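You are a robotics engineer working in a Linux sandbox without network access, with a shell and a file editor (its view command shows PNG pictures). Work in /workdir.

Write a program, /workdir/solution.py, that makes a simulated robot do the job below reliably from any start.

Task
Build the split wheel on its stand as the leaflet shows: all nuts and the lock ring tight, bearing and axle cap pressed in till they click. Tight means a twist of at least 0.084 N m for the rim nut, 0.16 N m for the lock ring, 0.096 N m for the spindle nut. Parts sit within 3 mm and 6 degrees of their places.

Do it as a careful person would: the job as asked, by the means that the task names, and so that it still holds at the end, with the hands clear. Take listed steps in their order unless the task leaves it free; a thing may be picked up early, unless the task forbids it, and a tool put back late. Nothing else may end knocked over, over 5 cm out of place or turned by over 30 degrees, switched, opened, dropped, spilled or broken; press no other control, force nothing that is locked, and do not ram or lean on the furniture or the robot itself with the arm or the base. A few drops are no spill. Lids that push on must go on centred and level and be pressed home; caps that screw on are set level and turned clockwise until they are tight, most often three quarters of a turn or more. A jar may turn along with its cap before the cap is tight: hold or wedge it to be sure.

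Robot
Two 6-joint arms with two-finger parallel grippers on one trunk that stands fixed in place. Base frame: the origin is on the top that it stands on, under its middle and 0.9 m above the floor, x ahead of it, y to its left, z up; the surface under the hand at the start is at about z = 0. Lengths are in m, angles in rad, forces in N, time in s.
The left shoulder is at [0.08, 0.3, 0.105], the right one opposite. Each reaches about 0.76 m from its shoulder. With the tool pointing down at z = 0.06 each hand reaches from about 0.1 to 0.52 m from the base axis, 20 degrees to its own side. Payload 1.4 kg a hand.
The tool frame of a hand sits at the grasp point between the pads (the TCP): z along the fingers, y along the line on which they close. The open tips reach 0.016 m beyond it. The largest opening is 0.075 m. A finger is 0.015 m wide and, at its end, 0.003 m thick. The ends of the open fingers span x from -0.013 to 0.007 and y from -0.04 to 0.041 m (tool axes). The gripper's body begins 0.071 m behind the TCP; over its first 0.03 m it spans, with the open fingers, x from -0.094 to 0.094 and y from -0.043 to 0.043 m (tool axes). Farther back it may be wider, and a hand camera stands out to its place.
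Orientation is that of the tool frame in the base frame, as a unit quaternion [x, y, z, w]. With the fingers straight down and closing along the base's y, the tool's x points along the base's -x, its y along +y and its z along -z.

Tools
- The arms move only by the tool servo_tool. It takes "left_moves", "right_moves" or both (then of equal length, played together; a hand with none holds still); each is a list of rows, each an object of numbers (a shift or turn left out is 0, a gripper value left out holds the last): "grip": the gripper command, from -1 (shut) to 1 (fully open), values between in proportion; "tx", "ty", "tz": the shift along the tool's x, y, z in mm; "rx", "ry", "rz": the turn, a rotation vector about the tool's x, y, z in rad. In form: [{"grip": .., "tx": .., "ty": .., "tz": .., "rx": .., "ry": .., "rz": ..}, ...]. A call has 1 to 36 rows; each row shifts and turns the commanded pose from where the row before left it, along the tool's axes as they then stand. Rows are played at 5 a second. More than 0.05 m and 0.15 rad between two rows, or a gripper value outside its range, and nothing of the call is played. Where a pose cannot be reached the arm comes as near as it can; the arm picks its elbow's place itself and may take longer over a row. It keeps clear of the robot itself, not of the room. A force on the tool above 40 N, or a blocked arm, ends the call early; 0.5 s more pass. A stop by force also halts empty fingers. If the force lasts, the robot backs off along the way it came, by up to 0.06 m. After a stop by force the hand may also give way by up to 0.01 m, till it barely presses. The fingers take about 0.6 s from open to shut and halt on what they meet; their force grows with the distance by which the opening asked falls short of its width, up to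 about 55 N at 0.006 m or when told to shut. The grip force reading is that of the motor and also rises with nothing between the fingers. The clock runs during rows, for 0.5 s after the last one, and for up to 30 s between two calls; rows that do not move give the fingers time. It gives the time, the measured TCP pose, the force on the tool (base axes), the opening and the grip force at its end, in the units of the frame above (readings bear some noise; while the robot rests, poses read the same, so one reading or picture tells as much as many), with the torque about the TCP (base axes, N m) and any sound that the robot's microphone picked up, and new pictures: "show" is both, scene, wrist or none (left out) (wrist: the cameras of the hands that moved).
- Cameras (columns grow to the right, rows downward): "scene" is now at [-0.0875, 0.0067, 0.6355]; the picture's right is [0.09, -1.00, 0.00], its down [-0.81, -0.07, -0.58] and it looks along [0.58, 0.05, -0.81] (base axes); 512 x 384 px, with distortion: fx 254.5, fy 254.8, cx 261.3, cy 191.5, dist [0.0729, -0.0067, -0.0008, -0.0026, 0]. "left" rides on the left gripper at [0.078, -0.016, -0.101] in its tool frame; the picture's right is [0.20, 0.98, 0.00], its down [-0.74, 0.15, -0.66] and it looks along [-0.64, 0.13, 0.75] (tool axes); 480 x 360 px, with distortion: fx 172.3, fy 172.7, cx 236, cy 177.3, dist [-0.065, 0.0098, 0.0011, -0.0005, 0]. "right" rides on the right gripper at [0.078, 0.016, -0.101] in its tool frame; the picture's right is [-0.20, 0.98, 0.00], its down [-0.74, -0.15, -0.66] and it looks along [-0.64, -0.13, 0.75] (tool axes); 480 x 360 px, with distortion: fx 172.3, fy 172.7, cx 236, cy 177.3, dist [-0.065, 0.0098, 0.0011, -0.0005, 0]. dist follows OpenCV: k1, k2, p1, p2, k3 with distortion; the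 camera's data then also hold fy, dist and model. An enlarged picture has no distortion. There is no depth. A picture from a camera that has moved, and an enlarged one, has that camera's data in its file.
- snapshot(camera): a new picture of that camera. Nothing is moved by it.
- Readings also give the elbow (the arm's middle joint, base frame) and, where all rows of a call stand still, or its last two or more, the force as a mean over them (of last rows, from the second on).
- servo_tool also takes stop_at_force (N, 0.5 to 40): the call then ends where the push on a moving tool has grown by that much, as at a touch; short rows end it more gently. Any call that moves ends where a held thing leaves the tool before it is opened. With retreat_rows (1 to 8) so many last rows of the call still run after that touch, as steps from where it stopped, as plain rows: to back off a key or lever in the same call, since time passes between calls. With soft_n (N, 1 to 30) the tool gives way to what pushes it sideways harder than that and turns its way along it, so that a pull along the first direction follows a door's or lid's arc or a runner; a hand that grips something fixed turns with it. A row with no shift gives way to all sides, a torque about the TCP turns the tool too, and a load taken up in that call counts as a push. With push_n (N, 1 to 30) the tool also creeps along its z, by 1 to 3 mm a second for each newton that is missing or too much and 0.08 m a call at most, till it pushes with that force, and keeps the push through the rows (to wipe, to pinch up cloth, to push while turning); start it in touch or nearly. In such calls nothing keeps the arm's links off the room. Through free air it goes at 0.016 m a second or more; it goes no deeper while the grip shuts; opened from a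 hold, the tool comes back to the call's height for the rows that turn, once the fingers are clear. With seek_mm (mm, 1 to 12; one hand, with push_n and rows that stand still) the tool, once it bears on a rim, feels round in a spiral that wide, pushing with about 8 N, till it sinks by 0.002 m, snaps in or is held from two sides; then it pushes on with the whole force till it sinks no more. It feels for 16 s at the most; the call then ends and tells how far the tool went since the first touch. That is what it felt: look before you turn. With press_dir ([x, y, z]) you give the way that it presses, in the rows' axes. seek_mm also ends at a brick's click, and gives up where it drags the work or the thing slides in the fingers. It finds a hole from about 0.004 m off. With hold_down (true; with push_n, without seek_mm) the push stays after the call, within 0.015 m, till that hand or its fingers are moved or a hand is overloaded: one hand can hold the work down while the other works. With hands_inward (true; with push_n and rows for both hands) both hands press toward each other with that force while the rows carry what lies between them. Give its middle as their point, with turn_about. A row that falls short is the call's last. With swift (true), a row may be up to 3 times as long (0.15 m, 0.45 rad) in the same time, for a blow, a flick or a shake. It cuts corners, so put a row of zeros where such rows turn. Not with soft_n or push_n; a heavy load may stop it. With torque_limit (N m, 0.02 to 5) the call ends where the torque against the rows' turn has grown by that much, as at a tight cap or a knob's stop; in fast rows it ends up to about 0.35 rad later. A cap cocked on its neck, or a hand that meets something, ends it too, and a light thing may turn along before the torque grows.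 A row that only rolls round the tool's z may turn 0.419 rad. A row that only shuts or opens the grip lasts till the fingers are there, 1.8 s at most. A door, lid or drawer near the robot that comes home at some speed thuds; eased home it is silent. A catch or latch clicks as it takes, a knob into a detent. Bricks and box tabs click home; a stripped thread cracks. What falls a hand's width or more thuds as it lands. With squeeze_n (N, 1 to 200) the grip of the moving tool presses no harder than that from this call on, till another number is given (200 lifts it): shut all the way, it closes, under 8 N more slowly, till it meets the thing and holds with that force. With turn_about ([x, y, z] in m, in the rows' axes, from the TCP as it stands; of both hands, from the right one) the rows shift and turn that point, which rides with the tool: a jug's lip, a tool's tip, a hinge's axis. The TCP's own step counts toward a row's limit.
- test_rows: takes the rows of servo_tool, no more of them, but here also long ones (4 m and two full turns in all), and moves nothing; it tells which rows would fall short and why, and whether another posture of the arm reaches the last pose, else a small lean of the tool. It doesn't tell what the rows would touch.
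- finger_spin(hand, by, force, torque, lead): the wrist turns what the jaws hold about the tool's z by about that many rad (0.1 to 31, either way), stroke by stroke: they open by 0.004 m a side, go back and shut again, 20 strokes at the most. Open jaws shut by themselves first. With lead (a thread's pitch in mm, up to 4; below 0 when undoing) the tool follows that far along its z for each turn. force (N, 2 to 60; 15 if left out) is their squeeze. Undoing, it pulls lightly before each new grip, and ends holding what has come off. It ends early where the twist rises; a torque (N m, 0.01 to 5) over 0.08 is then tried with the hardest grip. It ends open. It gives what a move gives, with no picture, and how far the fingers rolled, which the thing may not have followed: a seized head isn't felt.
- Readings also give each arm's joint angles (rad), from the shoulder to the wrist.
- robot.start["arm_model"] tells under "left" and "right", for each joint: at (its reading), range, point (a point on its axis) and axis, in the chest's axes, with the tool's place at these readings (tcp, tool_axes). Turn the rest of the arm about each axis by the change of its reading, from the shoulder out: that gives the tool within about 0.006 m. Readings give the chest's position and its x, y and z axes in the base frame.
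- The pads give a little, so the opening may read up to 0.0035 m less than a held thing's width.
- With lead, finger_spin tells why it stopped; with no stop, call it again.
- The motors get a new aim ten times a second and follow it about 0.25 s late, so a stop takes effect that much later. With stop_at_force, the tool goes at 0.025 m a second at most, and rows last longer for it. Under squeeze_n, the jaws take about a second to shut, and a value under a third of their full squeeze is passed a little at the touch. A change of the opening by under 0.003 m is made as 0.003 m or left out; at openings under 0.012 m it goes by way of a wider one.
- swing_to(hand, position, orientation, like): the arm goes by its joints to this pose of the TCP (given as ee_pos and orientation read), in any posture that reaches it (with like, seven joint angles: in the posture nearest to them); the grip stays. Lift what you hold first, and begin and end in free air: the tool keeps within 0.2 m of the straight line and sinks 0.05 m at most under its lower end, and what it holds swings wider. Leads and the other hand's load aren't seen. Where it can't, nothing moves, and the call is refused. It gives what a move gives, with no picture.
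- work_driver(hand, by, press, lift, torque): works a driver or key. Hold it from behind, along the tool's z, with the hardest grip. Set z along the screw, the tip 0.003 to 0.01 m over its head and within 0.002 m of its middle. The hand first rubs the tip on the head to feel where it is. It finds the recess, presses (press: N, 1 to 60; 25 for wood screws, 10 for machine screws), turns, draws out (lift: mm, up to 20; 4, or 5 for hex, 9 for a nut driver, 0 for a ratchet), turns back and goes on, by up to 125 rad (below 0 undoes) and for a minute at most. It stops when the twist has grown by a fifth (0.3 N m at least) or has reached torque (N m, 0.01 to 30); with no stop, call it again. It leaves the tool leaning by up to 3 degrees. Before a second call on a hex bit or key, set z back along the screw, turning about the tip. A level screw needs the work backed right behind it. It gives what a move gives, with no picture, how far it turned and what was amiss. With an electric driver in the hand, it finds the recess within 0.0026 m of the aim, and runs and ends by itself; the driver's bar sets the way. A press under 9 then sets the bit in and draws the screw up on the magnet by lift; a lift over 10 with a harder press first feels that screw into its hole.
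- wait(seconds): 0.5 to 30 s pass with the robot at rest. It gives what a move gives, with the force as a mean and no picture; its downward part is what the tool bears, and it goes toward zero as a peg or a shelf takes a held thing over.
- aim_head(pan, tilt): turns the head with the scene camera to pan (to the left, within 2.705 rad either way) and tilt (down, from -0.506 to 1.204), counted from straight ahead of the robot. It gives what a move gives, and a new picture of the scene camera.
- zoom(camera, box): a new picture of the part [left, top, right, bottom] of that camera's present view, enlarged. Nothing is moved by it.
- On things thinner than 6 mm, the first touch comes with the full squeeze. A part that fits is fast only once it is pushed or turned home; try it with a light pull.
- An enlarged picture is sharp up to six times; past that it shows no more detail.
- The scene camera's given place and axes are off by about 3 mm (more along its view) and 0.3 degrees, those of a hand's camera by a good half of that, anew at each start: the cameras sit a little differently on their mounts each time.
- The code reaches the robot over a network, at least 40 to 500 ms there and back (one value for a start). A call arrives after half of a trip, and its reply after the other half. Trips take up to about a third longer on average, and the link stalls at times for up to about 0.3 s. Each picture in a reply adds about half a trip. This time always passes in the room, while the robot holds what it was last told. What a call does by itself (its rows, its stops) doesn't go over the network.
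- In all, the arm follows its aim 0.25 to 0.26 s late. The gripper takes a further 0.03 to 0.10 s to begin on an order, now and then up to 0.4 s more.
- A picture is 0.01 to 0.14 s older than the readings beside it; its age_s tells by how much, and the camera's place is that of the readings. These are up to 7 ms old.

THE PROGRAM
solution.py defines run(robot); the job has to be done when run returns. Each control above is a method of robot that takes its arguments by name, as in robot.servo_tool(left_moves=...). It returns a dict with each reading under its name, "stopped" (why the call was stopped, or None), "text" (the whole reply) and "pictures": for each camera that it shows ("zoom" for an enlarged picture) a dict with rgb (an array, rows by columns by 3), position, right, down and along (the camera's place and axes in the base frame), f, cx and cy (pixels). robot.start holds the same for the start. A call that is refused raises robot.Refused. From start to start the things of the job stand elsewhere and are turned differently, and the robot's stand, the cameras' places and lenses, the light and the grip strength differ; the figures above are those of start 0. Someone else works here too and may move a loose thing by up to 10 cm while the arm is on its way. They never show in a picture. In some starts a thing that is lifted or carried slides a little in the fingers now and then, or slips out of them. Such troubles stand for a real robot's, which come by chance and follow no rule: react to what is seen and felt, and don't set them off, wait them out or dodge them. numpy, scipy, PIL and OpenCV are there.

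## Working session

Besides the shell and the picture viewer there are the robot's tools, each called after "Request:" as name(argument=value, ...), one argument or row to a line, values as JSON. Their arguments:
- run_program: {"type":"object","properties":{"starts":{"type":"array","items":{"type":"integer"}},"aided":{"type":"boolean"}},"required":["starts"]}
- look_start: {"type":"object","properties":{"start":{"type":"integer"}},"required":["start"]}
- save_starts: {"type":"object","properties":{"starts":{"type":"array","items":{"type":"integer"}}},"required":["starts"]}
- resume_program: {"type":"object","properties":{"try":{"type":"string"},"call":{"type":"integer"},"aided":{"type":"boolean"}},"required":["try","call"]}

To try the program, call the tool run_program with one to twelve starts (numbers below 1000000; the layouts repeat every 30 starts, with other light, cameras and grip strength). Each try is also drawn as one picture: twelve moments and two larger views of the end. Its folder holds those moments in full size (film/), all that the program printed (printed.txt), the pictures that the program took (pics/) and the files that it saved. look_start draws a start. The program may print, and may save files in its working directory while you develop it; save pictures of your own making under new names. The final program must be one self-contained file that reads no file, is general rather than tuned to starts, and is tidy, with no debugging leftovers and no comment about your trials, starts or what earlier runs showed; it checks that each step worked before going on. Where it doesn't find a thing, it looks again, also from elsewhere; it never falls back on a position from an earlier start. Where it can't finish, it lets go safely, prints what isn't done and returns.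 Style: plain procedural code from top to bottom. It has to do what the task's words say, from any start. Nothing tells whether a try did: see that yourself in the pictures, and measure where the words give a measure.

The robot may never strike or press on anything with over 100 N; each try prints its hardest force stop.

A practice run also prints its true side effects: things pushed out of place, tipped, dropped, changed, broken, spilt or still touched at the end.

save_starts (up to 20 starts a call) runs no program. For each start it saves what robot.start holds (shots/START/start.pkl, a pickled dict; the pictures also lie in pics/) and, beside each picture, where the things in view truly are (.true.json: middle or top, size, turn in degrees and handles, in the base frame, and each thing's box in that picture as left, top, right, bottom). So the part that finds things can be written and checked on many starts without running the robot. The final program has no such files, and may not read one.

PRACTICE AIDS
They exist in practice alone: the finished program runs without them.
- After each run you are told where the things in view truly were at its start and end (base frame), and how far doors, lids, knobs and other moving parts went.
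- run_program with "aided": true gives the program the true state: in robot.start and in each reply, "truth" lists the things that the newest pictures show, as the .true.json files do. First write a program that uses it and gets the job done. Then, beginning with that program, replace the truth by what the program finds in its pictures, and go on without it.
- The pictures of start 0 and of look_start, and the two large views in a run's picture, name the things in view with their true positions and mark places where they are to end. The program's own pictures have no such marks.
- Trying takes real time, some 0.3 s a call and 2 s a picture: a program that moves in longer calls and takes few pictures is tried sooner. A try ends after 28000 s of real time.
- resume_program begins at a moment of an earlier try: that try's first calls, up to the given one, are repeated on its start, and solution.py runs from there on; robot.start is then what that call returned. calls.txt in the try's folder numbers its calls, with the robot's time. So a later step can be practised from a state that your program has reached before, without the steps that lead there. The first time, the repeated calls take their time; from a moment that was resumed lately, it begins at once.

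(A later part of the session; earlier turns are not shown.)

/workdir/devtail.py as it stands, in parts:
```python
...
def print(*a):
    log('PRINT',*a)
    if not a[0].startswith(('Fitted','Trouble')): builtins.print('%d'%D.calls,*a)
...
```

```bash
cd /workdir; grep -n -i -E "open\(|pickle|imwrite|imread|np\.save|np\.load|truth|start [0-9]|trial|debug|TODO|earlier run" solution.py | head -20; sed -n 1,60p solution.py
```

```text
2307:    todo = places_on(np.eye(4))
2308:    kinds = ["hub"] + sorted((place.kind for place in todo), key=list(SHAPES).index)
2315:        todo = places_on(world.hub.pose)
2318:            persist(world, clear_step, part, next(place for place in todo if place.kind == part.kind))
2319:        while todo:
2320:            place = todo[0]
2325:            todo.pop(0)
2327:        print(f"Stopped: {trouble}. Not done: {', '.join(place.kind for place in todo)}.")
"""Builds the split wheel on its stand, step by step as the leaflet shows.

The scene camera maps the kit. Each hand then calibrates itself against that map with its own
camera, and every grasp and fitting is aimed by matching models of the parts to a close picture.
Units are m and rad, except in the tables, which say what they use. A pose is a 4 x 4 matrix.
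"""
from itertools import product
from types import SimpleNamespace as Thing

import cv2
import numpy as np
from scipy.ndimage import map_coordinates
from scipy.spatial.transform import Rotation

MM = 0.001
DEG = np.pi / 180
UP = np.array([0.0, 0.0, 1.0])
TIP = 16 * MM
PINCH = np.array([0, 0, 13]) * MM
OPENING = 75 * MM
BOARD_SIZE = np.array([217.6, 778, 9]) * MM
BOARD_COLOUR = np.array([95, 122, 138])
LEAFLET_SIZE = np.array([4, 420, 307]) * MM
LEAFLET_LEAN = 12 * DEG


class Setback(Exception):
    """A step did not work out; the message says how."""


TROUBLES = (Setback, ValueError, IndexError, cv2.error)  # the last three: a picture or a plan was of no use


# ---------------------------------------------------------------- the kit and the leaflet's steps

def ring(inner, outer, height, outer_bevel=0.0, inner_bevel=0.0):
    half = [(inner, inner_bevel), (inner + inner_bevel, 0), (outer - outer_bevel, 0), (outer, outer_bevel)]
    return list(dict.fromkeys(half + [(r, height - z) for r, z in half[::-1]]))


def peg(radius, height, pin):
    return [(0, 0), (radius, 0), (radius, height), (pin, height), (pin, height + 3), (0, height + 3)]


def bolt_circle(radius, count, first):
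    angles = (first + np.arange(count) * 360 / count) * DEG
    return [(radius * np.cos(a), radius * np.sin(a)) for a in angles]


STUDS = bolt_circle(50, 4, 45)

# In mm and degrees. profile: the (radius, height) outline that is turned about the part's axis;
# marks: further circles (radius, height, x, y); corners: the radii of the corners of a polygon that
# stands for the outermost wall; period: the turn after which it looks the same; sided: it has an
# upper side; shiny: its walls mirror what it lies on, so only its marks show; peg: what it rests on
# in the kit; colour: as seen beside a board of BOARD_COLOUR.
SHAPES = {
    "hub": dict(profile=[(0, 0), (25, 0), (25, 16.2), (68.8, 16.2), (68.8, 18.3), (61, 18.4), (61, 46),
                         (59.05, 50.4), (17, 50.4), (17, 93.6), (15.8, 95.2), (13.9, 95.2), (13.2, 88),
                         (9.3, 88), (9.3, 49), (5, 49), (5, 126.2), (4.4, 127.1), (0, 127.1)],
```

```bash
cd /workdir; python3 - <<'E'
import glob
from PIL import Image, ImageDraw
fs=sorted(glob.glob('runs/026_start*/film/11_*.png'))
ims=[Image.open(f).convert('RGB') for f in fs]
print(len(fs), ims[0].size)
w,h=520,int(520*ims[0].size[1]/ims[0].size[0])
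M=Image.new('RGB',(w*3,h*4))
for i,(f,im) in enumerate(zip(fs,ims)):
    t=im.resize((w,h)); ImageDraw.Draw(t).text((5,5),f.split('/')[1],fill=(255,0,0))
    M.paste(t,((i%3)*w,(i//3)*h))
M.save('/workdir/end_films_026.png')
E
for d in runs/026_start*; do echo "== $d"; cmp $d/solution.py solution.py && echo "same file"; tail -n 3 $d/printed.txt; done
```

```text
12 (640, 400)
== runs/026_start131
same file
Fitted the wide washer.
Fitted the spindle nut, tight at 0.44 N m.
Fitted the axle cap, with a click.
== runs/026_start211
same file
Fitted the wide washer.
Fitted the spindle nut, tight at 0.51 N m.
Fitted the axle cap, with a click.
== runs/026_start213
same file
Fitted the wide washer.
Fitted the spindle nut, tight at 0.47 N m.
Fitted the axle cap, with a click.
== runs/026_start214
same file
Fitted the wide washer.
Fitted the spindle nut, tight at 0.55 N m.
Fitted the axle cap, with a click.
== runs/026_start215
same file
Fitted the wide washer.
Fitted the spindle nut, tight at 0.34 N m.
Fitted the axle cap, with a click.
== runs/026_start216
same file
Fitted the wide washer.
Fitted the spindle nut, tight at 0.48 N m.
Fitted the axle cap, with a click.
== runs/026_start217
same file
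Fitted the wide washer.
Fitted the spindle nut, tight at 0.49 N m.
Fitted the axle cap, with a click.
== runs/026_start218
same file
Fitted the wide washer.
Fitted the spindle nut, tight at 0.30 N m.
Fitted the axle cap, with a click.
== runs/026_start222
same file
Fitted the wide washer.
Fitted the spindle nut, tight at 0.62 N m.
Fitted the axle cap, with a click.
== runs/026_start224
same file
Fitted the wide washer.
Fitted the spindle nut, tight at 0.66 N m.
Fitted the axle cap, with a click.
== runs/026_start225
same file
Fitted the wide washer.
Fitted the spindle nut, tight at 0.49 N m.
Fitted the axle cap, with a click.
== runs/026_start226
same file
Fitted the wide washer.
Fitted the spindle nut, tight at 0.54 N m.
Fitted the axle cap, with a click.
```

View /workdir/end_films_026.png

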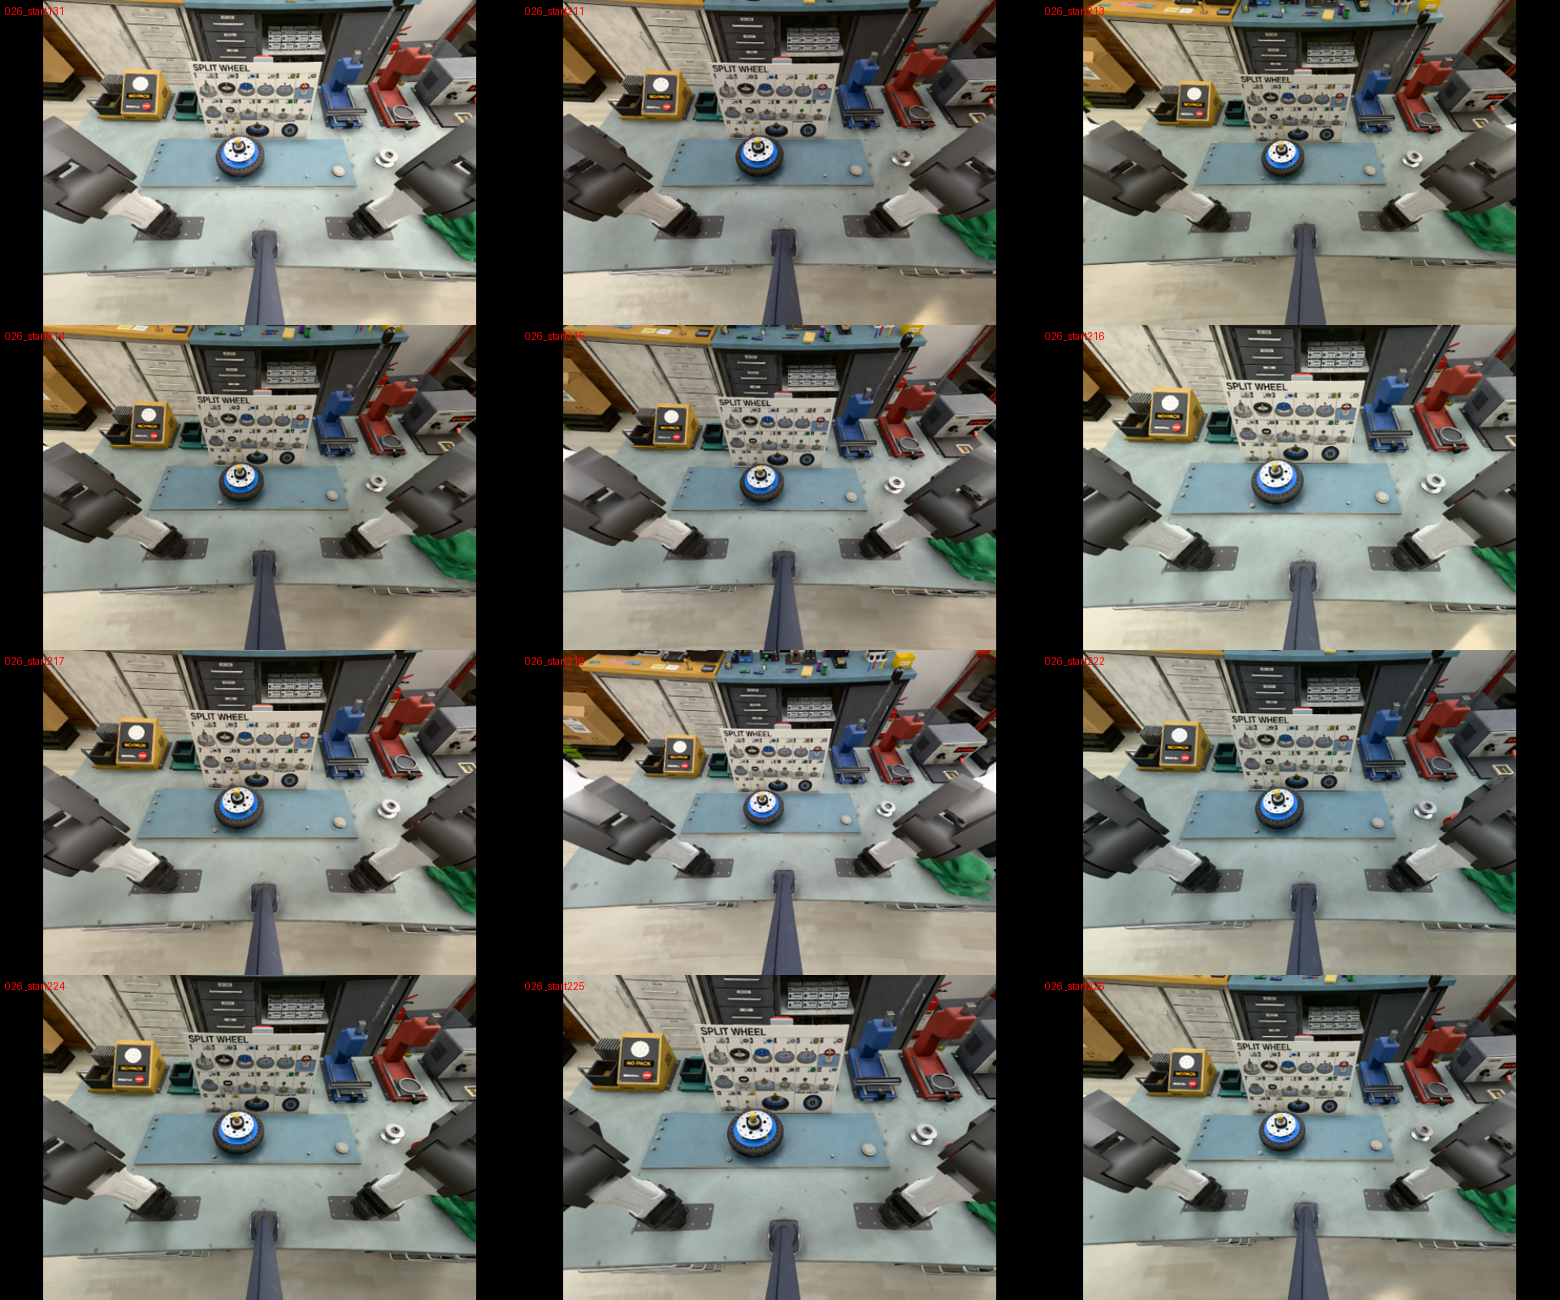

